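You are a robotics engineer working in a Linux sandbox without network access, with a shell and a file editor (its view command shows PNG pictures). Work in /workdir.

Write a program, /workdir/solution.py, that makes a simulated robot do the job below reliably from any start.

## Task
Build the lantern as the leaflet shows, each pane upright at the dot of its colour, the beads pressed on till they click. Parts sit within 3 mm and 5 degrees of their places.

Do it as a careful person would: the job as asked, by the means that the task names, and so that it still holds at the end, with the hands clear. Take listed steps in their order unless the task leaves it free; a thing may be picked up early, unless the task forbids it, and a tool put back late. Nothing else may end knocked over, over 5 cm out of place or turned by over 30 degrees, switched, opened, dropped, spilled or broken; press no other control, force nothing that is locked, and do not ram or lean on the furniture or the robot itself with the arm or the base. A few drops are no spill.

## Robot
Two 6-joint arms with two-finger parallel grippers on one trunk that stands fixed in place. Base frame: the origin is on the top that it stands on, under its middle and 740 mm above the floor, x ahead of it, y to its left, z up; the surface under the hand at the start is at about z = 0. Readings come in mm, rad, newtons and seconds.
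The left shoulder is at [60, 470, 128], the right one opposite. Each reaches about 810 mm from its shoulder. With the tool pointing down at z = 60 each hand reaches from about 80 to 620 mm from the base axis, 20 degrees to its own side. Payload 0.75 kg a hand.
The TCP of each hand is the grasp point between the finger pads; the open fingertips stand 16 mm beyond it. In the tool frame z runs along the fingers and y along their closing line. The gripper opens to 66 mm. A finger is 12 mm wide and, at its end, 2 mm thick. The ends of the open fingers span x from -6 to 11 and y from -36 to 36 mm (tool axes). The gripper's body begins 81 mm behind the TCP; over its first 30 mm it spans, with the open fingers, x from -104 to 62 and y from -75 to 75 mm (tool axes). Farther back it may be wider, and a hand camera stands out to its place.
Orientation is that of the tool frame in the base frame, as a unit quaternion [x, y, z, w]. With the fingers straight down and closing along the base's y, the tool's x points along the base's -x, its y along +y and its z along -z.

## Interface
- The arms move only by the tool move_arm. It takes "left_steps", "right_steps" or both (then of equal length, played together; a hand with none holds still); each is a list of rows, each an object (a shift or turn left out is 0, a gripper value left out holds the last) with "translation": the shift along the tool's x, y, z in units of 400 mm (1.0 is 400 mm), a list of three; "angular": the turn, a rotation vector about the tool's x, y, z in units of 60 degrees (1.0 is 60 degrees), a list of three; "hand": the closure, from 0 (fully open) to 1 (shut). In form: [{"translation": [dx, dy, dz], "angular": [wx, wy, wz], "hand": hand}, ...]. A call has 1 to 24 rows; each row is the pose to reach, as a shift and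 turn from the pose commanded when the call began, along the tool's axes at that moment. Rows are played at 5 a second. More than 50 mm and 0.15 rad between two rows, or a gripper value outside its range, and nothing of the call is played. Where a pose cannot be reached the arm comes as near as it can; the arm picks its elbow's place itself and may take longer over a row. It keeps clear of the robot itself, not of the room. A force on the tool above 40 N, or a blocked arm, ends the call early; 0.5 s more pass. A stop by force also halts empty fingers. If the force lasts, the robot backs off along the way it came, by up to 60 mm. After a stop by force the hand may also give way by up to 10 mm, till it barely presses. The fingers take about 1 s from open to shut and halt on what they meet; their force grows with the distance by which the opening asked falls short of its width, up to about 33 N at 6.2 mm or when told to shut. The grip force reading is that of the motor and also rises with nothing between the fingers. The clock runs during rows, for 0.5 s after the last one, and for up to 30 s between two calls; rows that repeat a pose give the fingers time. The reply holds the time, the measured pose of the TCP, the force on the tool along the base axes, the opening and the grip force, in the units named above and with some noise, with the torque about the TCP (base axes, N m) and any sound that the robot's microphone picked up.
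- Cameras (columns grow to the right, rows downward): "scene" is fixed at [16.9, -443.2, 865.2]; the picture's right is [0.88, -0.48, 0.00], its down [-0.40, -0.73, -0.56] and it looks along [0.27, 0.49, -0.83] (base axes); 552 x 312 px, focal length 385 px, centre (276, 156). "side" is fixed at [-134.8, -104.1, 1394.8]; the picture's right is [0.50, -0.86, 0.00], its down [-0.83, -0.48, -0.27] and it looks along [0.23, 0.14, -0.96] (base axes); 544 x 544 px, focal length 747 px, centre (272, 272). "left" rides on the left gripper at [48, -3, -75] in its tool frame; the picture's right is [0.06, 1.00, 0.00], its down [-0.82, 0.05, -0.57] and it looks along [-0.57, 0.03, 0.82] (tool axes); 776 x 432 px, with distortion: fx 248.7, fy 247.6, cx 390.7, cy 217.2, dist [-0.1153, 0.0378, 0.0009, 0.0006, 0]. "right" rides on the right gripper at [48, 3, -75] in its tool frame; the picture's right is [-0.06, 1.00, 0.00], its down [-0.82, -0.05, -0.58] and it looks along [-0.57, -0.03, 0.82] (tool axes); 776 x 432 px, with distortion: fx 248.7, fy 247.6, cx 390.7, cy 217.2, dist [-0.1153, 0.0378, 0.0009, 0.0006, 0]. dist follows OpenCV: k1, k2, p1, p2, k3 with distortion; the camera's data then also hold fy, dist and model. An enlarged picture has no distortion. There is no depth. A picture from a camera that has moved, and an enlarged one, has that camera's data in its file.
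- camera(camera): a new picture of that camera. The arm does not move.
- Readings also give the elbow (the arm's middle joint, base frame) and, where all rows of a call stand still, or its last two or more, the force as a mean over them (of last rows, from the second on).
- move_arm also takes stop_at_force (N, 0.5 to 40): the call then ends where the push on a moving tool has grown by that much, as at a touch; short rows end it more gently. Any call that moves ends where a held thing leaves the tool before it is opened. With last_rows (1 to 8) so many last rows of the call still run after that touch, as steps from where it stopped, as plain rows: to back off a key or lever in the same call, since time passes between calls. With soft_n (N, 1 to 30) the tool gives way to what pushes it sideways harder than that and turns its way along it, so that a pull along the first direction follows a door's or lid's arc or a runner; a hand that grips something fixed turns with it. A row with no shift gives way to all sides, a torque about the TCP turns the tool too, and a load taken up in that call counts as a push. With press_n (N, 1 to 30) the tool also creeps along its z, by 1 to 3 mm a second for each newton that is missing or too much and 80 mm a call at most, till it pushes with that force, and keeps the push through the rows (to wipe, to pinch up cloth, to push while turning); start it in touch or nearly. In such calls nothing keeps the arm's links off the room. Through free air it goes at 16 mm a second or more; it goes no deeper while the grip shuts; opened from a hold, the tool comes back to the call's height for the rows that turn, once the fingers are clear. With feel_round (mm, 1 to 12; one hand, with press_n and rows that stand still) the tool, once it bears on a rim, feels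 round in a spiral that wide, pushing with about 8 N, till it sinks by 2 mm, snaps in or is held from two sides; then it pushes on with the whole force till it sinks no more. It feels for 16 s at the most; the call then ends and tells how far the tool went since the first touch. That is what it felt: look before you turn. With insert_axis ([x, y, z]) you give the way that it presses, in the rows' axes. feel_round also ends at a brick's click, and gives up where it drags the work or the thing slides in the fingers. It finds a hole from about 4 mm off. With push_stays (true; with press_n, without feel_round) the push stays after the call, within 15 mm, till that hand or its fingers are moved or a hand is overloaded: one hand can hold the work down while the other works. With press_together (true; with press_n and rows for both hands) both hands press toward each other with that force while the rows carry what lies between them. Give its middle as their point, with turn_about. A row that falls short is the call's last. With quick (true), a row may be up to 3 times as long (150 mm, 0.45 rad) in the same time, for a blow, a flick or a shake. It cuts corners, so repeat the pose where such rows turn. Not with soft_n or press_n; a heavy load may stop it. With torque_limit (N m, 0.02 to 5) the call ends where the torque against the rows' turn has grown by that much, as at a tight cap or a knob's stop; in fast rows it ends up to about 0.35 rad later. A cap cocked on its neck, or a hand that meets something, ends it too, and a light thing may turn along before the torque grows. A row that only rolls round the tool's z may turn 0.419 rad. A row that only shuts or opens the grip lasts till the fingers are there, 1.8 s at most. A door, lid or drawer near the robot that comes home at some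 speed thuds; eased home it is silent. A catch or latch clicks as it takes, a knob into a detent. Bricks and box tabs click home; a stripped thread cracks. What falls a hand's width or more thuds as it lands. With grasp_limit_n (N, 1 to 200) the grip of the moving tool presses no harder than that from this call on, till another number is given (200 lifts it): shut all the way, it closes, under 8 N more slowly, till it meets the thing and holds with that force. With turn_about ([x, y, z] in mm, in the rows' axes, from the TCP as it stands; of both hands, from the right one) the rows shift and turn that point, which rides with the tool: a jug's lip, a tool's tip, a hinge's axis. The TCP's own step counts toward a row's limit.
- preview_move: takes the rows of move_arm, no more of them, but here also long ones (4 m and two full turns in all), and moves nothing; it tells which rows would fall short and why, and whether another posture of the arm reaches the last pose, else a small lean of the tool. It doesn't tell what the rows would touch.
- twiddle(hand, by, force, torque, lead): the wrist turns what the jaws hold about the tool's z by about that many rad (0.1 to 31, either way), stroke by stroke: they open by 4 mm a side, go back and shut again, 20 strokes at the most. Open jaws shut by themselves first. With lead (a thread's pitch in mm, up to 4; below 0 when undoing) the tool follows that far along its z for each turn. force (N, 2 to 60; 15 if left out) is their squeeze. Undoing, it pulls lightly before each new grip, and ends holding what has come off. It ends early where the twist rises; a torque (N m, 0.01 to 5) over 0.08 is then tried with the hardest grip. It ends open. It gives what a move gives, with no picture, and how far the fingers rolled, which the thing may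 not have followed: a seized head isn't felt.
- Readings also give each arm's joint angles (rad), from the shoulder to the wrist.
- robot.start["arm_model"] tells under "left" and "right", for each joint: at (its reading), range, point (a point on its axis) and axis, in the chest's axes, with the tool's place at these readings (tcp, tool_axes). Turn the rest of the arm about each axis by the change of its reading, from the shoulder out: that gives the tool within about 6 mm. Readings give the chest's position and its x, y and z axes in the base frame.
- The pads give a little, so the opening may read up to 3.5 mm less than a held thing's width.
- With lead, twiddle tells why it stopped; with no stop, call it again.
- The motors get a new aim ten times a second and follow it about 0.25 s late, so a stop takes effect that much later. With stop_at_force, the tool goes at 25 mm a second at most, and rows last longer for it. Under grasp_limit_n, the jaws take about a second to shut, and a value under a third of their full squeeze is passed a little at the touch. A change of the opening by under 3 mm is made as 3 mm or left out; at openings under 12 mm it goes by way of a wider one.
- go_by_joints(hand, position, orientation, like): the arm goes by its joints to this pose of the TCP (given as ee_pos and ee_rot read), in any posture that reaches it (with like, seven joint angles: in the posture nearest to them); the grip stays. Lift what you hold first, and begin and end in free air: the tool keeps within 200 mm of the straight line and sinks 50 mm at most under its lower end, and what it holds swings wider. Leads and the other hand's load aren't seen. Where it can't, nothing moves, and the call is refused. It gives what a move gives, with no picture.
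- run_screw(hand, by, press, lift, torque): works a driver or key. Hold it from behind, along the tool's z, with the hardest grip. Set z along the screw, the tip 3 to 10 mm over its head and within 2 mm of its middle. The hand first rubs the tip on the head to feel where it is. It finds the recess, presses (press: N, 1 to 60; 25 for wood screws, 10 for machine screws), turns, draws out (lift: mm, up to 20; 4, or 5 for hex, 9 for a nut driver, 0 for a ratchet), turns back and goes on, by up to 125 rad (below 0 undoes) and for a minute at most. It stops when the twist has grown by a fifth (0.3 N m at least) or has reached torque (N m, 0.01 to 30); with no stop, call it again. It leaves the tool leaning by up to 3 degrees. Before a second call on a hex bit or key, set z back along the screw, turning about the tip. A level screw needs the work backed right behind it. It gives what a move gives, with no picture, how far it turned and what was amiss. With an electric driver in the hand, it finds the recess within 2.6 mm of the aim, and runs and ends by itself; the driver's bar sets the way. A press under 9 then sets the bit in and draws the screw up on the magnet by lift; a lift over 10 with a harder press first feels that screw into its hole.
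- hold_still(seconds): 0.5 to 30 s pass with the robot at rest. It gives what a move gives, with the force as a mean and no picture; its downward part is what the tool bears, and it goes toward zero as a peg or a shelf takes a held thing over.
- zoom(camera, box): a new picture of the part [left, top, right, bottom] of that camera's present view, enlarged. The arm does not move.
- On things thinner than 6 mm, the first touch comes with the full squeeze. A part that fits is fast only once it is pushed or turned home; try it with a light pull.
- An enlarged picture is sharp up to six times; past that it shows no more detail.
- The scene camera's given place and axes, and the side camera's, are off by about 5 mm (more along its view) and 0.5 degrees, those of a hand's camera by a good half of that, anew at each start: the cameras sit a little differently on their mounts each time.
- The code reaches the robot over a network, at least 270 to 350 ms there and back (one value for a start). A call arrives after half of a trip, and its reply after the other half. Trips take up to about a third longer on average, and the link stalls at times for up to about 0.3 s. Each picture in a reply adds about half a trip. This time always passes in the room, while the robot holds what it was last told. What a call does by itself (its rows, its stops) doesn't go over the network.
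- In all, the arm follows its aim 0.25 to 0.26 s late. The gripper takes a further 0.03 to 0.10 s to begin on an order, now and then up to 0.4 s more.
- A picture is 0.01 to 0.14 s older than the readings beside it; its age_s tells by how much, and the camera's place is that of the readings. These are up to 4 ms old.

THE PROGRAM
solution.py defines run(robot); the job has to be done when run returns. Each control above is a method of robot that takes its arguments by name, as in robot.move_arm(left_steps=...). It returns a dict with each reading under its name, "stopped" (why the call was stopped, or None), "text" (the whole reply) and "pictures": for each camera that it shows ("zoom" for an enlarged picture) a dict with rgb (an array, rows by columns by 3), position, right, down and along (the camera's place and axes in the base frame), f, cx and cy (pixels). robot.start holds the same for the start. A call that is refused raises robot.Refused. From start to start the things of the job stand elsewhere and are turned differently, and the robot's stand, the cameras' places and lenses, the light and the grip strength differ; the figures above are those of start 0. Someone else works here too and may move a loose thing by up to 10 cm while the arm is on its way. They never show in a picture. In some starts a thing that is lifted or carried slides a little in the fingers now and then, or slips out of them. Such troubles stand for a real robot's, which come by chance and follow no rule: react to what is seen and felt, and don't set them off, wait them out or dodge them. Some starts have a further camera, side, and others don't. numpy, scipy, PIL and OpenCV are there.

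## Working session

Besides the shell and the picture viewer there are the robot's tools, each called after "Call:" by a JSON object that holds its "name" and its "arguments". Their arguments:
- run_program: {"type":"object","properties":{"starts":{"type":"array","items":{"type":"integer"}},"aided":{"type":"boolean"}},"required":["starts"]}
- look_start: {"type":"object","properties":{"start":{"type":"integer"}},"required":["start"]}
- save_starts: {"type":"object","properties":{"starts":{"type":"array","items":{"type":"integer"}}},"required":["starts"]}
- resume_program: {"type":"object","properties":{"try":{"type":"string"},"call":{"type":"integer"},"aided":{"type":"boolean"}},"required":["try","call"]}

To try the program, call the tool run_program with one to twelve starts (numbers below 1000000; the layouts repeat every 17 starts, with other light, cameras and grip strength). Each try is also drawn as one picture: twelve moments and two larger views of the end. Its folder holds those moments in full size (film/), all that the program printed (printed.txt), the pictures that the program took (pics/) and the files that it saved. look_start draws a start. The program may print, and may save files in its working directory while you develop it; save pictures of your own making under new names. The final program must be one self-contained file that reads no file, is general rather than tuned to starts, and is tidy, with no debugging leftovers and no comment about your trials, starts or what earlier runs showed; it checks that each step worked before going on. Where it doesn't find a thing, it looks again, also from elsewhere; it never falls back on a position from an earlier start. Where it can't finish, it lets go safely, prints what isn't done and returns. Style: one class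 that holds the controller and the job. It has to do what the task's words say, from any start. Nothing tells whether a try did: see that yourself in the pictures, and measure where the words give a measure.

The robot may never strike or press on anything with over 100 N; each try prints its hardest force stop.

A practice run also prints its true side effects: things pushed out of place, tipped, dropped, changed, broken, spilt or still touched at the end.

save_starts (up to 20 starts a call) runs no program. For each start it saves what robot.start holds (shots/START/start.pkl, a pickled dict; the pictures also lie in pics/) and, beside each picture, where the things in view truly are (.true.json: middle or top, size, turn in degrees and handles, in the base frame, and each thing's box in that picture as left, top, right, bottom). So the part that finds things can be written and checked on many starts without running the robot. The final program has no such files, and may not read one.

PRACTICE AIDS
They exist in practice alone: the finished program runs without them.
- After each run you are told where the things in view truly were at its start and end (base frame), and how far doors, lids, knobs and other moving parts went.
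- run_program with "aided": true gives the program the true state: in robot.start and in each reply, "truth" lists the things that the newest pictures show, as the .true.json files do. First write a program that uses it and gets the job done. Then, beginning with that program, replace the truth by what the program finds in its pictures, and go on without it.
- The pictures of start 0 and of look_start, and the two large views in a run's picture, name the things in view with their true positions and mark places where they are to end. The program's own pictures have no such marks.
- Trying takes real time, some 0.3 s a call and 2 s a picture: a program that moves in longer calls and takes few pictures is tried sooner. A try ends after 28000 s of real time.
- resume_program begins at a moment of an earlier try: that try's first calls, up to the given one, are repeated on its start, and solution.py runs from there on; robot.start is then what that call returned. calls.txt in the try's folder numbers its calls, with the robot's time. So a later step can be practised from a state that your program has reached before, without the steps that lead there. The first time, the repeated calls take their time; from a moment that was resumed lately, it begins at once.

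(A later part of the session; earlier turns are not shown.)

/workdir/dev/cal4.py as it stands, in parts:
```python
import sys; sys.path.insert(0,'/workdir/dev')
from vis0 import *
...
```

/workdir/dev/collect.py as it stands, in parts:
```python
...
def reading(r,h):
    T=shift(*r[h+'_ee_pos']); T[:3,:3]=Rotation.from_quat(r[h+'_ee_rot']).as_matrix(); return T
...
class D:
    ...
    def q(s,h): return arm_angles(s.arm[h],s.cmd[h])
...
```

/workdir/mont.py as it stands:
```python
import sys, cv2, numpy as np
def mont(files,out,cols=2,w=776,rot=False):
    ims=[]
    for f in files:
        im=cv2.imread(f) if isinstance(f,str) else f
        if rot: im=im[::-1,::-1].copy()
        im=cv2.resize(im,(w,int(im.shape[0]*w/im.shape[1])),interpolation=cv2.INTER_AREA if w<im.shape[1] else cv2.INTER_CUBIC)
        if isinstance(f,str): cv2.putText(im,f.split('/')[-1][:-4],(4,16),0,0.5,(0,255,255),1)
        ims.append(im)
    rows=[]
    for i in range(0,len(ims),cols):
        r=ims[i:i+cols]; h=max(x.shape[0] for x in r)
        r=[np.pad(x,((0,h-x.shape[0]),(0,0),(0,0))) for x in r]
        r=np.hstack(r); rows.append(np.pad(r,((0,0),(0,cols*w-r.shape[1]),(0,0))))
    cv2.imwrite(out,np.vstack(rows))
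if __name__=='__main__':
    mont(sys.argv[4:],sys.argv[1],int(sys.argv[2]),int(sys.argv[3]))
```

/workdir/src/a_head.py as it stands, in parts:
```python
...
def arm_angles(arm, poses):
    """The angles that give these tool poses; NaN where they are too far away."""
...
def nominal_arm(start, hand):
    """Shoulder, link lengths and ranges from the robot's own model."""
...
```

Call:
{"name": "run_program", "arguments": {"starts": [0,1,2,3,4,5,6,7,8,9,10,11], "aided": true}}

```text
start 0: the program ran to its end; ended at 435 s after 221 calls; force stops 0; side effects: none; picture: runs/009_start0/film.png
truly, at the start (base frame, mm): lantern base middle [320.0, 52.0, 62.0], turned 156.0 degrees; battery tea light middle [261.0, 355.0, 18.0], turned 102.0 degrees; grooved post middle [165.0, 96.0, 45.0], turned -75.0 degrees; grooved post middle [85.0, 229.0, 45.0], turned 174.0 degrees; grooved post middle [268.0, 280.0, 45.0], turned 59.0 degrees; grooved post middle [344.0, 208.0, 45.0], turned -125.0 degrees; lantern pane middle [238.0, -161.0, 51.0], turned -5.0 degrees; lantern pane middle [228.0, -263.0, 51.0], turned -5.0 degrees; lantern pane middle [242.0, -114.0, 51.0], turned -5.0 degrees; lantern pane middle [233.0, -214.0, 51.0], turned -5.0 degrees; lantern roof middle [357.0, 515.0, 21.0], turned 36.0 degrees; cap bead middle [140.0, 6.0, 9.0], turned -158.0 degrees; cap bead middle [86.0, -159.0, 9.0], turned -105.0 degrees; cap bead middle [124.0, -33.0, 9.0], turned -102.0 degrees; cap bead middle [193.0, -39.0, 9.0], turned -4.0 degrees; slotted block middle [235.0, -187.0, 11.0], turned -95.0 degrees
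truly, at the end (base frame, mm): lantern base middle [320.0, 52.0, 62.0], turned 156.0 degrees; battery tea light middle [261.0, 355.0, 18.0], turned 102.0 degrees; grooved post middle [165.0, 96.0, 45.0], turned -75.0 degrees; grooved post middle [85.0, 229.0, 45.0], turned 174.0 degrees; grooved post middle [268.0, 280.0, 45.0], turned 59.0 degrees; grooved post middle [344.0, 208.0, 45.0], turned -125.0 degrees; lantern pane middle [238.0, -161.0, 51.0], turned -5.0 degrees; lantern pane middle [228.0, -263.0, 51.0], turned -5.0 degrees; lantern pane middle [242.0, -114.0, 51.0], turned -5.0 degrees; lantern pane middle [233.0, -214.0, 51.0], turned -5.0 degrees; lantern roof middle [357.0, 515.0, 21.0], turned 36.0 degrees; cap bead middle [140.0, 6.0, 9.0], turned -158.0 degrees; cap bead middle [86.0, -159.0, 9.0], turned -105.0 degrees; cap bead middle [124.0, -33.0, 9.0], turned -102.0 degrees; cap bead middle [193.0, -39.0, 9.0], turned -4.0 degrees; slotted block middle [235.0, -187.0, 11.0], turned -95.0 degrees
pictures 164.05021405220032
fine 203.24903750419617 435.2

start 1: the program ran to its end; ended at 112 s after 60 calls; force stops 0; side effects: none; picture: runs/009_start1/film.png
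truly, at the start (base frame, mm): lantern base middle [370.0, -48.0, 62.0], turned 165.0 degrees; battery tea light middle [104.0, 27.0, 18.0], turned 174.0 degrees; grooved post middle [157.0, -27.0, 45.0], turned 104.0 degrees; grooved post middle [331.0, 222.0, 45.0], turned 179.0 degrees; grooved post middle [99.0, 82.0, 45.0], turned 111.0 degrees; grooved post middle [225.0, 111.0, 45.0], turned -28.0 degrees; lantern pane middle [368.0, -238.0, 51.0], turned -23.0 degrees; lantern pane middle [328.0, -333.0, 51.0], turned -23.0 degrees; lantern pane middle [386.0, -194.0, 51.0], turned -23.0 degrees; lantern pane middle [347.0, -287.0, 51.0], turned -23.0 degrees; lantern roof middle [535.0, 275.0, 21.0], turned 175.0 degrees; cap bead middle [54.0, -143.0, 9.0], turned 136.0 degrees; cap bead middle [129.0, -117.0, 9.0], turned -74.0 degrees; cap bead middle [266.0, -127.0, 9.0], turned 50.0 degrees; cap bead middle [161.0, -252.0, 9.0], turned 68.0 degrees; slotted block middle [358.0, -262.0, 11.0], turned -113.0 degrees
truly, at the end (base frame, mm): lantern base middle [370.0, -48.0, 62.0], turned 165.0 degrees; battery tea light middle [104.0, 27.0, 18.0], turned 174.0 degrees; grooved post middle [157.0, -27.0, 45.0], turned 104.0 degrees; grooved post middle [331.0, 222.0, 45.0], turned 179.0 degrees; grooved post middle [99.0, 82.0, 45.0], turned 111.0 degrees; grooved post middle [225.0, 111.0, 45.0], turned -28.0 degrees; lantern pane middle [368.0, -238.0, 51.0], turned -23.0 degrees; lantern pane middle [328.0, -333.0, 51.0], turned -23.0 degrees; lantern pane middle [386.0, -194.0, 51.0], turned -23.0 degrees; lantern pane middle [347.0, -287.0, 51.0], turned -23.0 degrees; lantern roof middle [535.0, 275.0, 21.0], turned 175.0 degrees; cap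 bead middle [54.0, -143.0, 9.0], turned 136.0 degrees; cap bead middle [129.0, -117.0, 9.0], turned -74.0 degrees; cap bead middle [266.0, -127.0, 9.0], turned 50.0 degrees; cap bead middle [161.0, -252.0, 9.0], turned 68.0 degrees; slotted block middle [358.0, -262.0, 11.0], turned -113.0 degrees
pictures 150.8251757621765

start 2: the program ran to its end; ended at 109 s after 58 calls; force stops 0; side effects: none; picture: runs/009_start2/film.png
truly, at the start (base frame, mm): lantern base middle [346.0, 185.0, 62.0], turned -177.0 degrees; battery tea light middle [455.0, 366.0, 18.0], turned 64.0 degrees; grooved post middle [258.0, 88.0, 45.0], turned 135.0 degrees; grooved post middle [504.0, 421.0, 45.0], turned 97.0 degrees; grooved post middle [241.0, 28.0, 45.0], turned 179.0 degrees; grooved post middle [495.0, 485.0, 45.0], turned 166.0 degrees; lantern pane middle [380.0, -91.0, 51.0], turned -6.0 degrees; lantern pane middle [369.0, -193.0, 51.0], turned -6.0 degrees; lantern pane middle [385.0, -44.0, 51.0], turned -6.0 degrees; lantern pane middle [374.0, -144.0, 51.0], turned -6.0 degrees; lantern roof middle [323.0, 397.0, 21.0], turned -68.0 degrees; cap bead middle [288.0, -113.0, 9.0], turned 63.0 degrees; cap bead middle [86.0, 43.0, 9.0], turned -101.0 degrees; cap bead middle [284.0, 32.0, 9.0], turned 15.0 degrees; cap bead middle [232.0, -54.0, 9.0], turned -145.0 degrees; slotted block middle [377.0, -117.0, 11.0], turned -96.0 degrees
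truly, at the end (base frame, mm): lantern base middle [346.0, 185.0, 62.0], turned -177.0 degrees; battery tea light middle [455.0, 366.0, 18.0], turned 64.0 degrees; grooved post middle [258.0, 88.0, 45.0], turned 135.0 degrees; grooved post middle [504.0, 421.0, 45.0], turned 97.0 degrees; grooved post middle [241.0, 28.0, 45.0], turned 179.0 degrees; grooved post middle [495.0, 485.0, 45.0], turned 166.0 degrees; lantern pane middle [380.0, -91.0, 51.0], turned -6.0 degrees; lantern pane middle [369.0, -193.0, 51.0], turned -6.0 degrees; lantern pane middle [385.0, -44.0, 51.0], turned -6.0 degrees; lantern pane middle [374.0, -144.0, 51.0], turned -6.0 degrees; lantern roof middle [323.0, 397.0, 21.0], turned -68.0 degrees; cap bead middle [288.0, -113.0, 9.0], turned 63.0 degrees; cap bead middle [86.0, 43.0, 9.0], turned -101.0 degrees; cap bead middle [284.0, 32.0, 9.0], turned 15.0 degrees; cap bead middle [232.0, -54.0, 9.0], turned -145.0 degrees
pictures 152.91387248039246

start 3: the program ran to its end; ended at 113 s after 60 calls; force stops 0; side effects: none; picture: runs/009_start3/film.png
truly, at the start (base frame, mm): lantern base middle [187.0, 47.0, 62.0], turned -23.0 degrees; battery tea light middle [464.0, -26.0, 18.0], turned 8.0 degrees; grooved post middle [354.0, 102.0, 45.0], turned 95.0 degrees; grooved post middle [390.0, 9.0, 45.0], turned 165.0 degrees; grooved post middle [229.0, 210.0, 45.0], turned 80.0 degrees; grooved post middle [300.0, 112.0, 45.0], turned 71.0 degrees; lantern pane middle [303.0, -229.0, 51.0], turned 23.0 degrees; lantern pane middle [343.0, -324.0, 51.0], turned 23.0 degrees; lantern pane middle [284.0, -186.0, 51.0], turned 23.0 degrees; lantern pane middle [323.0, -278.0, 51.0], turned 23.0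 degrees; lantern roof middle [308.0, 387.0, 21.0], turned 109.0 degrees; cap bead middle [154.0, -111.0, 9.0], turned 81.0 degrees; cap bead middle [154.0, -73.0, 9.0], turned 61.0 degrees; cap bead middle [300.0, -65.0, 9.0], turned -166.0 degrees; cap bead middle [227.0, -90.0, 9.0], turned 134.0 degrees; slotted block middle [313.0, -254.0, 11.0], turned -67.0 degrees
truly, at the end (base frame, mm): lantern base middle [187.0, 47.0, 62.0], turned -23.0 degrees; battery tea light middle [464.0, -26.0, 18.0], turned 8.0 degrees; grooved post middle [354.0, 102.0, 45.0], turned 95.0 degrees; grooved post middle [390.0, 9.0, 45.0], turned 165.0 degrees; grooved post middle [229.0, 210.0, 45.0], turned 80.0 degrees; grooved post middle [300.0, 112.0, 45.0], turned 71.0 degrees; lantern pane middle [303.0, -229.0, 51.0], turned 23.0 degrees; lantern pane middle [343.0, -324.0, 51.0], turned 23.0 degrees; lantern pane middle [284.0, -186.0, 51.0], turned 23.0 degrees; lantern pane middle [323.0, -278.0, 51.0], turned 23.0 degrees; lantern roof middle [308.0, 387.0, 21.0], turned 109.0 degrees; cap bead middle [154.0, -111.0, 9.0], turned 81.0 degrees; cap bead middle [154.0, -73.0, 9.0], turned 61.0 degrees; cap bead middle [300.0, -65.0, 9.0], turned -166.0 degrees; cap bead middle [227.0, -90.0, 9.0], turned 134.0 degrees; slotted block middle [313.0, -254.0, 11.0], turned -67.0 degrees
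pictures 156.61082935333252

start 4: the program ran to its end; ended at 432 s after 220 calls; force stops 0; side effects: none; picture: runs/009_start4/film.png
truly, at the start (base frame, mm): lantern base middle [95.0, 269.0, 62.0], turned 61.0 degrees; battery tea light middle [295.0, 130.0, 18.0], turned -118.0 degrees; grooved post middle [180.0, -42.0, 45.0], turned -25.0 degrees; grooved post middle [324.0, -34.0, 45.0], turned 83.0 degrees; grooved post middle [206.0, 15.0, 45.0], turned 59.0 degrees; grooved post middle [248.0, -95.0, 45.0], turned -111.0 degrees; lantern pane middle [369.0, -186.0, 51.0], turned -15.0 degrees; lantern pane middle [342.0, -285.0, 51.0], turned -15.0 degrees; lantern pane middle [381.0, -141.0, 51.0], turned -15.0 degrees; lantern pane middle [355.0, -237.0, 51.0], turned -15.0 degrees; lantern roof middle [356.0, 288.0, 21.0], turned 68.0 degrees; cap bead middle [79.0, -206.0, 9.0], turned 66.0 degrees; cap bead middle [242.0, -194.0, 9.0], turned -98.0 degrees; cap bead middle [327.0, -76.0, 9.0], turned -143.0 degrees; cap bead middle [240.0, -268.0, 9.0], turned 23.0 degrees; slotted block middle [362.0, -212.0, 11.0], turned -105.0 degrees
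truly, at the end (base frame, mm): lantern base middle [95.0, 269.0, 62.0], turned 61.0 degrees; battery tea light middle [295.0, 130.0, 18.0], turned -118.0 degrees; grooved post middle [180.0, -42.0, 45.0], turned -25.0 degrees; grooved post middle [324.0, -34.0, 45.0], turned 83.0 degrees; grooved post middle [206.0, 15.0, 45.0], turned 59.0 degrees; grooved post middle [248.0, -95.0, 45.0], turned -111.0 degrees; lantern pane middle [369.0, -186.0, 51.0], turned -15.0 degrees; lantern pane middle [342.0, -285.0, 51.0], turned -15.0 degrees; lantern pane middle [381.0, -141.0, 51.0], turned -15.0 degrees; lantern pane middle [355.0, -237.0, 51.0], turned -15.0 degrees; lantern roof middle [356.0, 288.0, 21.0], turned 68.0 degrees; cap bead middle [79.0, -206.0, 9.0], turned 66.0 degrees; cap bead middle [242.0, -194.0, 9.0], turned -98.0 degrees; cap bead middle [327.0, -76.0, 9.0], turned -143.0 degrees; cap bead middle [240.0, -268.0, 9.0], turned 23.0 degrees; slotted block middle [362.0, -212.0, 11.0], turned -105.0 degrees
pictures 157.65930271148682
fine 201.46447372436523 432.1

start 5: the program ran to its end; ended at 112 s after 59 calls; force stops 0; side effects: none; picture: runs/009_start5/film.png
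truly, at the start (base frame, mm): lantern base middle [155.0, 49.0, 62.0], turned -164.0 degrees; battery tea light middle [408.0, 200.0, 18.0], turned 138.0 degrees; grooved post middle [312.0, 66.0, 45.0], turned 156.0 degrees; grooved post middle [296.0, 121.0, 45.0], turned -109.0 degrees; grooved post middle [261.0, 194.0, 45.0], turned -92.0 degrees; grooved post middle [421.0, 74.0, 45.0], turned -3.0 degrees; lantern pane middle [455.0, -85.0, 51.0], turned -27.0 degrees; lantern pane middle [409.0, -177.0, 51.0], turned -27.0 degrees; lantern pane middle [477.0, -43.0, 51.0], turned -27.0 degrees; lantern pane middle [432.0, -132.0, 51.0], turned -27.0 degrees; lantern roof middle [405.0, 443.0, 21.0], turned -52.0 degrees; cap bead middle [140.0, -75.0, 9.0], turned -54.0 degrees; cap bead middle [114.0, -131.0, 9.0], turned 110.0 degrees; cap bead middle [309.0, -83.0, 9.0], turned 178.0 degrees; cap bead middle [154.0, -136.0, 9.0], turned 165.0 degrees; slotted block middle [443.0, -108.0, 11.0], turned -117.0 degrees
truly, at the end (base frame, mm): lantern base middle [155.0, 49.0, 62.0], turned -164.0 degrees; battery tea light middle [408.0, 200.0, 18.0], turned 138.0 degrees; grooved post middle [312.0, 66.0, 45.0], turned 156.0 degrees; grooved post middle [296.0, 121.0, 45.0], turned -109.0 degrees; grooved post middle [261.0, 194.0, 45.0], turned -92.0 degrees; grooved post middle [421.0, 74.0, 45.0], turned -3.0 degrees; lantern pane middle [455.0, -85.0, 51.0], turned -27.0 degrees; lantern pane middle [409.0, -177.0, 51.0], turned -27.0 degrees; lantern pane middle [477.0, -43.0, 51.0], turned -27.0 degrees; lantern pane middle [432.0, -132.0, 51.0], turned -27.0 degrees; lantern roof middle [405.0, 443.0, 21.0], turned -52.0 degrees; cap bead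 middle [140.0, -75.0, 9.0], turned -54.0 degrees; cap bead middle [114.0, -131.0, 9.0], turned 110.0 degrees; cap bead middle [309.0, -83.0, 9.0], turned 178.0 degrees; cap bead middle [154.0, -136.0, 9.0], turned 165.0 degrees
pictures 154.5095295906067

start 6: the program ran to its end; ended at 105 s after 57 calls; force stops 0; side effects: none; picture: runs/009_start6/film.png
truly, at the start (base frame, mm): lantern base middle [358.0, 186.0, 62.0], turned 75.0 degrees; battery tea light middle [418.0, 355.0, 18.0], turned -68.0 degrees; grooved post middle [413.0, 297.0, 45.0], turned -63.0 degrees; grooved post middle [87.0, 195.0, 45.0], turned 97.0 degrees; grooved post middle [123.0, 73.0, 45.0], turned -106.0 degrees; grooved post middle [396.0, 31.0, 45.0], turned 174.0 degrees; lantern pane middle [369.0, -139.0, 51.0], turned -10.0 degrees; lantern pane middle [352.0, -241.0, 51.0], turned -10.0 degrees; lantern pane middle [377.0, -93.0, 51.0], turned -10.0 degrees; lantern pane middle [360.0, -191.0, 51.0], turned -10.0 degrees; lantern roof middle [372.0, 591.0, 21.0], turned -67.0 degrees; cap bead middle [158.0, 112.0, 9.0], turned -179.0 degrees; cap bead middle [173.0, 41.0, 9.0], turned -109.0 degrees; cap bead middle [227.0, 83.0, 9.0], turned -65.0 degrees; cap bead middle [298.0, -1.0, 9.0], turned -155.0 degrees; slotted block middle [365.0, -165.0, 11.0], turned -100.0 degrees
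truly, at the end (base frame, mm): lantern base middle [358.0, 186.0, 62.0], turned 75.0 degrees; battery tea light middle [418.0, 355.0, 18.0], turned -68.0 degrees; grooved post middle [413.0, 297.0, 45.0], turned -63.0 degrees; grooved post middle [87.0, 195.0, 45.0], turned 97.0 degrees; grooved post middle [123.0, 73.0, 45.0], turned -106.0 degrees; grooved post middle [396.0, 31.0, 45.0], turned 174.0 degrees; lantern pane middle [369.0, -139.0, 51.0], turned -10.0 degrees; lantern pane middle [352.0, -241.0, 51.0], turned -10.0 degrees; lantern pane middle [377.0, -93.0, 51.0], turned -10.0 degrees; lantern pane middle [360.0, -191.0, 51.0], turned -10.0 degrees; lantern roof middle [372.0, 591.0, 21.0], turned -67.0 degrees; cap bead middle [158.0, 112.0, 9.0], turned -179.0 degrees; cap bead middle [173.0, 41.0, 9.0], turned -109.0 degrees; cap bead middle [227.0, 83.0, 9.0], turned -65.0 degrees; cap bead middle [298.0, -1.0, 9.0], turned -155.0 degrees; slotted block middle [365.0, -165.0, 11.0], turned -100.0 degrees
pictures 150.5682017803192

start 7: the program ran to its end; ended at 106 s after 59 calls; force stops 0; side effects: none; picture: runs/009_start7/film.png
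truly, at the start (base frame, mm): lantern base middle [430.0, -70.0, 62.0], turned -73.0 degrees; battery tea light middle [341.0, 47.0, 18.0], turned -163.0 degrees; grooved post middle [388.0, 145.0, 45.0], turned -32.0 degrees; grooved post middle [329.0, 158.0, 45.0], turned 116.0 degrees; grooved post middle [159.0, 100.0, 45.0], turned 22.0 degrees; grooved post middle [280.0, -164.0, 45.0], turned 88.0 degrees; lantern pane middle [361.0, -327.0, 51.0], turned 25.0 degrees; lantern pane middle [404.0, -421.0, 51.0], turned 25.0 degrees; lantern pane middle [341.0, -285.0, 51.0], turned 25.0 degrees; lantern pane middle [383.0, -375.0, 51.0], turned 25.0 degrees; lantern roof middle [190.0, 326.0, 21.0], turned 175.0 degrees; cap bead middle [94.0, -170.0, 9.0], turned 82.0 degrees; cap bead middle [212.0, -267.0, 9.0], turned 81.0 degrees; cap bead middle [234.0, -216.0, 9.0], turned 101.0 degrees; cap bead middle [102.0, -306.0, 9.0], turned -115.0 degrees; slotted block middle [372.0, -351.0, 11.0], turned -65.0 degrees
truly, at the end (base frame, mm): lantern base middle [430.0, -70.0, 62.0], turned -73.0 degrees; battery tea light middle [341.0, 47.0, 18.0], turned -163.0 degrees; grooved post middle [388.0, 145.0, 45.0], turned -32.0 degrees; grooved post middle [329.0, 158.0, 45.0], turned 116.0 degrees; grooved post middle [159.0, 100.0, 45.0], turned 22.0 degrees; grooved post middle [280.0, -164.0, 45.0], turned 88.0 degrees; lantern pane middle [361.0, -327.0, 51.0], turned 25.0 degrees; lantern pane middle [404.0, -421.0, 51.0], turned 25.0 degrees; lantern pane middle [341.0, -285.0, 51.0], turned 25.0 degrees; lantern pane middle [383.0, -375.0, 51.0], turned 25.0 degrees; lantern roof middle [190.0, 326.0, 21.0], turned 175.0 degrees; cap bead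 middle [94.0, -170.0, 9.0], turned 82.0 degrees; cap bead middle [212.0, -267.0, 9.0], turned 81.0 degrees; cap bead middle [234.0, -216.0, 9.0], turned 101.0 degrees; cap bead middle [102.0, -306.0, 9.0], turned -115.0 degrees; slotted block middle [372.0, -351.0, 11.0], turned -65.0 degrees
pictures 152.86808037757874

start 8: the program ran to its end; ended at 417 s after 220 calls; force stops 0; side effects: none; picture: runs/009_start8/film.png
truly, at the start (base frame, mm): lantern base middle [251.0, 19.0, 62.0], turned -88.0 degrees; battery tea light middle [332.0, 171.0, 18.0], turned -59.0 degrees; grooved post middle [436.0, 58.0, 45.0], turned 178.0 degrees; grooved post middle [427.0, 149.0, 45.0], turned 122.0 degrees; grooved post middle [211.0, 319.0, 45.0], turned 41.0 degrees; grooved post middle [379.0, 31.0, 45.0], turned 104.0 degrees; lantern pane middle [417.0, -154.0, 51.0], turned -33.0 degrees; lantern pane middle [361.0, -240.0, 51.0], turned -33.0 degrees; lantern pane middle [443.0, -114.0, 51.0], turned -33.0 degrees; lantern pane middle [388.0, -198.0, 51.0], turned -33.0 degrees; lantern roof middle [319.0, 338.0, 21.0], turned -82.0 degrees; cap bead middle [122.0, -25.0, 9.0], turned -57.0 degrees; cap bead middle [136.0, -123.0, 9.0], turned -90.0 degrees; cap bead middle [280.0, -80.0, 9.0], turned -115.0 degrees; cap bead middle [175.0, -133.0, 9.0], turned -77.0 degrees; slotted block middle [402.0, -176.0, 11.0], turned -123.0 degrees
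truly, at the end (base frame, mm): lantern base middle [251.0, 19.0, 62.0], turned -88.0 degrees; battery tea light middle [332.0, 171.0, 18.0], turned -59.0 degrees; grooved post middle [436.0, 58.0, 45.0], turned 178.0 degrees; grooved post middle [427.0, 149.0, 45.0], turned 122.0 degrees; grooved post middle [211.0, 319.0, 45.0], turned 41.0 degrees; grooved post middle [379.0, 31.0, 45.0], turned 104.0 degrees; lantern pane middle [417.0, -154.0, 51.0], turned -33.0 degrees; lantern pane middle [361.0, -240.0, 51.0], turned -33.0 degrees; lantern pane middle [443.0, -114.0, 51.0], turned -33.0 degrees; lantern pane middle [388.0, -198.0, 51.0], turned -33.0 degrees; lantern roof middle [319.0, 338.0, 21.0], turned -82.0 degrees; cap bead middle [122.0, -25.0, 9.0], turned -57.0 degrees; cap bead middle [136.0, -123.0, 9.0], turned -90.0 degrees; cap bead middle [280.0, -80.0, 9.0], turned -115.0 degrees; cap bead middle [175.0, -133.0, 9.0], turned -77.0 degrees; slotted block middle [402.0, -176.0, 11.0], turned -123.0 degrees
pictures 153.00000286102295
fine 211.26746368408203 417.3

start 9: the program ran to its end; ended at 112 s after 60 calls; force stops 0; side effects: none; picture: runs/009_start9/film.png
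truly, at the start (base frame, mm): lantern base middle [297.0, -87.0, 62.0], turned 96.0 degrees; battery tea light middle [68.0, 86.0, 18.0], turned -156.0 degrees; grooved post middle [436.0, 385.0, 45.0], turned 32.0 degrees; grooved post middle [300.0, 257.0, 45.0], turned 160.0 degrees; grooved post middle [262.0, 106.0, 45.0], turned -78.0 degrees; grooved post middle [89.0, -117.0, 45.0], turned 175.0 degrees; lantern pane middle [331.0, -297.0, 51.0], turned 5.0 degrees; lantern pane middle [341.0, -400.0, 51.0], turned 5.0 degrees; lantern pane middle [327.0, -250.0, 51.0], turned 5.0 degrees; lantern pane middle [336.0, -350.0, 51.0], turned 5.0 degrees; lantern roof middle [159.0, 302.0, 21.0], turned 76.0 degrees; cap bead middle [45.0, -82.0, 9.0], turned -149.0 degrees; cap bead middle [45.0, -185.0, 9.0], turned 73.0 degrees; cap bead middle [245.0, -203.0, 9.0], turned 111.0 degrees; cap bead middle [111.0, -273.0, 9.0], turned -9.0 degrees; slotted block middle [334.0, -323.0, 11.0], turned -85.0 degrees
truly, at the end (base frame, mm): lantern base middle [297.0, -87.0, 62.0], turned 96.0 degrees; battery tea light middle [68.0, 86.0, 18.0], turned -156.0 degrees; grooved post middle [436.0, 385.0, 45.0], turned 32.0 degrees; grooved post middle [300.0, 257.0, 45.0], turned 160.0 degrees; grooved post middle [262.0, 106.0, 45.0], turned -78.0 degrees; grooved post middle [89.0, -117.0, 45.0], turned 175.0 degrees; lantern pane middle [331.0, -297.0, 51.0], turned 5.0 degrees; lantern pane middle [341.0, -400.0, 51.0], turned 5.0 degrees; lantern pane middle [327.0, -250.0, 51.0], turned 5.0 degrees; lantern pane middle [336.0, -350.0, 51.0], turned 5.0 degrees; lantern roof middle [159.0, 302.0, 21.0], turned 76.0 degrees; cap bead middle [45.0, -82.0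, 9.0], turned -149.0 degrees; cap bead middle [45.0, -185.0, 9.0], turned 73.0 degrees; cap bead middle [245.0, -203.0, 9.0], turned 111.0 degrees; cap bead middle [111.0, -273.0, 9.0], turned -9.0 degrees; slotted block middle [334.0, -323.0, 11.0], turned -85.0 degrees
pictures 159.56161499023438

start 10: the program ran to its end; ended at 105 s after 58 calls; force stops 0; side effects: none; picture: runs/009_start10/film.png
truly, at the start (base frame, mm): lantern base middle [225.0, 78.0, 62.0], turned -10.0 degrees; battery tea light middle [82.0, -152.0, 18.0], turned 58.0 degrees; grooved post middle [162.0, -75.0, 45.0], turned -135.0 degrees; grooved post middle [97.0, -23.0, 45.0], turned -27.0 degrees; grooved post middle [-30.0, -164.0, 45.0], turned 31.0 degrees; grooved post middle [-33.0, 104.0, 45.0], turned 80.0 degrees; lantern pane middle [34.0, 209.0, 51.0], turned -169.0 degrees; lantern pane middle [14.0, 310.0, 51.0], turned -169.0 degrees; lantern pane middle [43.0, 162.0, 51.0], turned -169.0 degrees; lantern pane middle [23.0, 260.0, 51.0], turned -169.0 degrees; lantern roof middle [134.0, -270.0, 21.0], turned 2.0 degrees; cap bead middle [276.0, 218.0, 9.0], turned 145.0 degrees; cap bead middle [386.0, 148.0, 9.0], turned 12.0 degrees; cap bead middle [94.0, 69.0, 9.0], turned -146.0 degrees; cap bead middle [254.0, 291.0, 9.0], turned -57.0 degrees; slotted block middle [28.0, 235.0, 11.0], turned 101.0 degrees
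truly, at the end (base frame, mm): lantern base middle [225.0, 78.0, 62.0], turned -10.0 degrees; battery tea light middle [82.0, -152.0, 18.0], turned 58.0 degrees; grooved post middle [162.0, -75.0, 45.0], turned -135.0 degrees; grooved post middle [97.0, -23.0, 45.0], turned -27.0 degrees; grooved post middle [-30.0, -164.0, 45.0], turned 31.0 degrees; grooved post middle [-33.0, 104.0, 45.0], turned 80.0 degrees; lantern pane middle [34.0, 209.0, 51.0], turned -169.0 degrees; lantern pane middle [14.0, 310.0, 51.0], turned -169.0 degrees; lantern pane middle [43.0, 162.0, 51.0], turned -169.0 degrees; lantern pane middle [23.0, 260.0, 51.0], turned -169.0 degrees; lantern roof middle [134.0, -270.0, 21.0], turned 2.0 degrees; cap bead middle [276.0, 218.0, 9.0], turned 145.0 degrees; cap bead middle [386.0, 148.0, 9.0], turned 12.0 degrees; cap bead middle [94.0, 69.0, 9.0], turned -146.0 degrees; cap bead middle [254.0, 291.0, 9.0], turned -57.0 degrees
pictures 152.41130208969116

start 11: the program ran to its end; ended at 106 s after 58 calls; force stops 0; side effects: none; picture: runs/009_start11/film.png
truly, at the start (base frame, mm): lantern base middle [274.0, 156.0, 62.0], turned -11.0 degrees; battery tea light middle [337.0, 322.0, 18.0], turned 135.0 degrees; grooved post middle [234.0, 284.0, 45.0], turned -63.0 degrees; grooved post middle [378.0, 73.0, 45.0], turned -21.0 degrees; grooved post middle [492.0, 107.0, 45.0], turned -104.0 degrees; grooved post middle [440.0, 163.0, 45.0], turned -104.0 degrees; lantern pane middle [440.0, -70.0, 51.0], turned -23.0 degrees; lantern pane middle [400.0, -165.0, 51.0], turned -23.0 degrees; lantern pane middle [459.0, -27.0, 51.0], turned -23.0 degrees; lantern pane middle [419.0, -119.0, 51.0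], turned -23.0 degrees; lantern roof middle [387.0, 509.0, 21.0], turned -91.0 degrees; cap bead middle [314.0, -62.0, 9.0], turned 103.0 degrees; cap bead middle [89.0, 44.0, 9.0], turned 73.0 degrees; cap bead middle [250.0, 47.0, 9.0], turned 2.0 degrees; cap bead middle [273.0, -34.0, 9.0], turned -154.0 degrees; slotted block middle [430.0, -94.0, 11.0], turned -113.0 degrees
truly, at the end (base frame, mm): lantern base middle [274.0, 156.0, 62.0], turned -11.0 degrees; battery tea light middle [337.0, 322.0, 18.0], turned 135.0 degrees; grooved post middle [234.0, 284.0, 45.0], turned -63.0 degrees; grooved post middle [378.0, 73.0, 45.0], turned -21.0 degrees; grooved post middle [492.0, 107.0, 45.0], turned -104.0 degrees; grooved post middle [440.0, 163.0, 45.0], turned -104.0 degrees; lantern pane middle [440.0, -70.0, 51.0], turned -23.0 degrees; lantern pane middle [400.0, -165.0, 51.0], turned -23.0 degrees; lantern pane middle [459.0, -27.0, 51.0], turned -23.0 degrees; lantern pane middle [419.0, -119.0, 51.0], turned -23.0 degrees; lantern roof middle [387.0, 509.0, 21.0], turned -91.0 degrees; cap bead middle [314.0, -62.0, 9.0], turned 103.0 degrees; cap bead middle [89.0, 44.0, 9.0], turned 73.0 degrees; cap bead middle [250.0, 47.0, 9.0], turned 2.0 degrees; cap bead middle [273.0, -34.0, 9.0], turned -154.0 degrees
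pictures 145.12486004829407
```

```bash
cd /workdir && cat > /tmp/fine.py <<'E'
import sys; sys.path.insert(0,'/workdir/dev')
from collect import *
np.set_printoptions(precision=1,suppress=True,linewidth=200,floatmode='fixed')
for s in(0,4,8):
    L=pickle.load(open(f'runs/009_start{s}/log.pkl','rb')); M=L['moves']; M=M[M.index('fine')+1:]
    a=nominal_arm(L['start'],'right')
    c=np.array([arm_angles(a,m[1]) for m in M])*1000; q=np.array([arm_angles(a,reading(m[3],'right')) for m in M])*1000; t=np.array([m[3]['time'] for m in M])
    j=np.array([m[3]['right_joint angles'] for m in M])[:,[0,1,3,4,5,6]]*1000*[1,-1,-1,1,1,1]; j=j+(q-j).mean(0)
    print(s,'joint vs pose',(j-q).std(0), 'mean err',(q-c).mean(0))
    if s==0:
        for i in list(range(0,22))+list(range(101,125)): print(f'{t[i]-t[0]:6.1f}',c[i]-c[2],q[i]-c[i])
    # per joint linear model: dq = k*dt*(c+b-q)
    out=[]
    for k in range(6):
        idx=[i for i in range(3,100) if np.allclose(c[i],c[i-1])]
        A=np.array([[(t[i]-t[i-1])*(c[i,k]-q[i-1,k]),t[i]-t[i-1]] for i in idx]); y=np.array([q[i,k]-q[i-1,k] for i in idx])
        x=np.linalg.lstsq(A,y,rcond=None)[0]; out.append(f'tau {1/x[0]:.1f} b {x[1]/x[0]:.1f} res {np.std(y-A@x):.2f}/{np.std(y):.2f} max {np.abs(q-c)[105:,k].max():.0f}')
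    print(out)
E
python3 /tmp/fine.py
```

```text
0 joint vs pose [0.7 0.9 1.3 1.0 1.4 1.3] mean err [ 2.8 -1.0 -0.7 -6.9  1.5  2.4]
   0.0 [ 0.3 -1.9 -0.3  2.1 -1.4 -5.2] [-10.3  15.0 -29.6   0.2  -7.8 -12.7]
   1.1 [0.0 0.0 0.0 0.0 0.0 0.0] [ -9.2   9.3 -18.0  -0.6  -4.1 -14.3]
   2.1 [0.0 0.0 0.0 0.0 0.0 0.0] [ -9.0   8.6 -16.3  -0.6  -3.2 -14.2]
   4.0 [0.0 0.0 0.0 0.0 0.0 0.0] [ -8.9   7.9 -14.7  -0.7  -2.2 -14.0]
   7.9 [0.0 0.0 0.0 0.0 0.0 0.0] [ -8.1   8.1 -14.1  -0.5  -4.1 -13.2]
   8.9 [  2.2  -4.0  -4.1  -0.4  -1.3 -14.5] [-10.1  10.2 -10.7  -0.6  -2.7   1.5]
  10.0 [  2.2  -4.0  -4.1  -0.4  -1.3 -14.5] [-10.0   9.9 -10.6  -0.6  -2.9   1.6]
  11.8 [  2.2  -4.0  -4.1  -0.4  -1.3 -14.5] [-10.2   8.6  -8.7   0.7  -0.8   1.2]
  15.7 [  2.2  -4.0  -4.1  -0.4  -1.3 -14.5] [-9.5  7.8 -8.7  0.5 -1.5  1.9]
  16.7 [-0.2 -5.7 -2.5 -0.0 -2.7 -3.6] [ -5.9  10.4 -11.2  -3.8  -4.9  -8.2]
  17.8 [-0.2 -5.7 -2.5 -0.0 -2.7 -3.6] [ -5.8  10.0 -11.0  -3.8  -5.1  -8.1]
  19.6 [-0.2 -5.7 -2.5 -0.0 -2.7 -3.6] [ -5.8   9.7 -10.5  -3.8  -5.0  -8.0]
  23.5 [-0.2 -5.7 -2.5 -0.0 -2.7 -3.6] [ -5.2   9.3 -10.6  -4.0  -5.4  -7.4]
  24.5 [ 2.3 -2.3  3.8 -0.5 -0.0 -1.6] [-3.6  3.8 -8.3 -6.5 -0.1 -2.5]
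  25.6 [ 2.3 -2.3  3.8 -0.5 -0.0 -1.6] [-3.5  3.5 -7.5 -6.5  0.4 -2.4]
  27.5 [ 2.3 -2.3  3.8 -0.5 -0.0 -1.6] [-4.1  3.4 -6.9 -4.4 -0.5 -6.0]
  31.3 [ 2.3 -2.3  3.8 -0.5 -0.0 -1.6] [-2.8  3.5 -7.3 -6.0 -2.3 -4.4]
  32.4 [ 0.5 -4.2 -3.1  0.3 -0.6 -9.3] [-0.2  4.2  1.4 -8.9  0.4  6.8]
  33.5 [ 0.5 -4.2 -3.1  0.3 -0.6 -9.3] [-0.2  5.5 -1.3 -8.6 -3.8  6.9]
  35.3 [ 0.5 -4.2 -3.1  0.3 -0.6 -9.3] [-0.1  3.7  0.4 -8.4 -1.2  2.4]
  39.2 [ 0.5 -4.2 -3.1  0.3 -0.6 -9.3] [-0.6  2.6  2.0 -7.0  0.9  1.7]
  40.2 [-0.2 -2.4  1.3  3.0 -0.0 -7.8] [ 1.3  1.7 -4.5 -9.1  3.4  1.5]
 196.9 [  0.8  -9.6  -4.9   2.0 -19.3  -1.6] [ 4.3  1.2 10.9 -7.7 10.3  1.2]
 198.0 [  0.8  -9.6  -4.9   2.0 -19.3  -1.6] [ 3.7  1.8  9.2 -6.0  8.0  0.4]
 199.9 [  0.8  -9.6  -4.9   2.0 -19.3  -1.6] [ 3.6  2.1  7.7 -6.0  6.8  0.4]
 203.7 [  0.8  -9.6  -4.9   2.0 -19.3  -1.6] [ 3.4  1.7  6.3 -4.6  6.5  0.0]
 204.8 [ -0.4 -12.6 -21.9   8.3  -5.0 -11.6] [  5.6   4.9   3.2 -10.5  -4.7   6.1]
 205.8 [ -0.4 -12.6 -21.9   8.3  -5.0 -11.6] [  5.7   4.1   3.2 -10.8  -2.7   6.2]
 207.7 [ -0.4 -12.6 -21.9   8.3  -5.0 -11.6] [  5.4   4.3   1.2 -10.8  -4.5   6.0]
 211.5 [ -0.4 -12.6 -21.9   8.3  -5.0 -11.6] [ 4.4  4.0 -0.8 -9.3 -5.3  4.9]
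 212.6 [ -1.2  14.4  -0.8   3.2 -19.3  14.6] [  5.0 -22.1   1.0  -8.6   8.9   2.9]
 213.7 [ -1.2  14.4  -0.8   3.2 -19.3  14.6] [  5.1 -21.0   2.6  -8.2   8.5   1.8]
 215.5 [ -1.2  14.4  -0.8   3.2 -19.3  14.6] [  5.0 -20.2   2.6  -7.9   6.5   1.7]
 219.4 [ -1.2  14.4  -0.8   3.2 -19.3  14.6] [  5.7 -17.8   2.6  -9.0   4.6   2.6]
 220.4 [ 5.8  7.7  0.1 13.1  3.0  2.1] [  1.2 -12.4   5.0 -11.7   2.1   8.2]
 221.5 [ 5.8  7.7  0.1 13.1  3.0  2.1] [  1.7 -12.1   4.9 -11.8   2.3   8.6]
 223.4 [ 5.8  7.7  0.1 13.1  3.0  2.1] [  1.9 -12.0   5.8 -11.9   3.3   8.8]
 227.2 [ 5.8  7.7  0.1 13.1  3.0  2.1] [  2.2 -10.1   3.5 -11.7   0.2   9.2]
 228.4 [ -0.6 -15.2   8.9 -21.1  -4.3  -7.7] [ 9.1  7.1 -3.1 -2.5  6.6 10.5]
 229.5 [ -0.6 -15.2   8.9 -21.1  -4.3  -7.7] [ 7.9  7.5 -5.5 -6.0  2.5  7.1]
 231.3 [ -0.6 -15.2   8.9 -21.1  -4.3  -7.7] [ 8.5  6.1 -3.3 -7.7  4.5  7.7]
 235.2 [ -0.6 -15.2   8.9 -21.1  -4.3  -7.7] [ 8.2  5.1 -2.3 -7.7  4.6  7.5]
 236.3 [ -6.0   3.6  -2.1  -3.1   4.8 -10.9] [ 13.3 -13.6   9.1 -10.7   4.8   9.6]
 237.3 [ -6.0   3.6  -2.1  -3.1   4.8 -10.9] [ 12.4 -13.0   8.2 -10.5   4.5   8.7]
 239.2 [ -6.0   3.6  -2.1  -3.1   4.8 -10.9] [ 12.2 -11.9   6.0 -10.4   3.3   8.5]
 243.1 [ -6.0   3.6  -2.1  -3.1   4.8 -10.9] [ 12.4 -11.5   5.5 -12.4   4.4  10.7]
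['tau 55.6 b 3.8 res 0.44/0.49 max 13', 'tau 48.2 b 0.1 res 0.73/0.76 max 22', 'tau 27.5 b -2.1 res 1.37/1.46 max 16', 'tau 126.3 b -1.4 res 0.80/0.80 max 13', 'tau 38.9 b -3.1 res 1.82/1.85 max 9', 'tau 64.2 b 0.8 res 1.19/1.20 max 17']
4 joint vs pose [0.7 0.9 1.4 1.0 1.4 1.2] mean err [ 3.0 -0.2 -2.7 -8.0  0.5  5.1]
['tau 35.4 b 1.6 res 0.36/0.38 max 11', 'tau 67.8 b 0.8 res 0.67/0.68 max 16', 'tau 21.6 b -5.0 res 1.23/1.29 max 15', 'tau 16.0 b -7.3 res 0.94/1.00 max 15', 'tau 30.6 b -2.4 res 1.43/1.47 max 15', 'tau 41.4 b 1.3 res 0.89/0.93 max 15']
8 joint vs pose [0.7 0.9 1.2 1.0 1.4 1.1] mean err [ 3.7 -2.2 -1.0 -7.5  2.8  3.8]
['tau 18.0 b 3.6 res 0.40/0.48 max 9', 'tau 34.0 b -2.0 res 0.67/0.74 max 18', 'tau 16.8 b -2.0 res 1.21/1.27 max 20', 'tau 12.0 b -7.3 res 1.13/1.25 max 12', 'tau 22.1 b -0.2 res 1.45/1.50 max 14', 'tau 81.4 b 1.3 res 1.11/1.11 max 12']
```

```bash
cd /workdir && ls runs/009_start5/*.png | xargs -n1 basename | tr '\n' ' '; python3 mont.py m1.png 4 480 runs/009_start5/p00{1,2,3,4,5,6}*.png runs/009_start5/p01{2,3,4,5,6}*.png runs/009_start5/p02{4,5,6,7}*.png runs/009_start10/p003*.png
```

```text
film.png p001_scene_wide.png p002_scene_full.png p003_scene_mid.png p004_scene_base.png p005_left_cal.png p006_left_cal.png p007_left_cal.png p008_left_cal.png p009_left_cal.png p010_left_cal.png p011_left_cal.png p012_left_survey.png p013_left_survey.png p014_left_post.png p015_left_roof.png p016_left_light.png p017_right_cal.png p018_right_cal.png p019_right_cal.png p020_right_cal.png p021_right_cal.png p022_right_cal.png p023_right_cal.png p024_right_survey.png p025_right_survey.png p026_right_bead.png [ WARN:0@0.096] global loadsave.cpp:275 findDecoder imread_('runs/009_start5/p027*.png'): can't open/read file: check file path/integrity
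Traceback (most recent call last):
  File "/workdir/mont.py", line 17, in <module>
    mont(sys.argv[4:],sys.argv[1],int(sys.argv[2]),int(sys.argv[3]))
    ~~~~^^^^^^^^^^^^^^^^^^^^^^^^^^^^^^^^^^^^^^^^^^^^^^^^^^^^^^^^^^^^
  File "/workdir/mont.py", line 7, in mont
    im=cv2.resize(im,(w,int(im.shape[0]*w/im.shape[1])),interpolation=cv2.INTER_AREA if w<im.shape[1] else cv2.INTER_CUBIC)
                            ^^^^^^^^
AttributeError: 'NoneType' object has no attribute 'shape'
```

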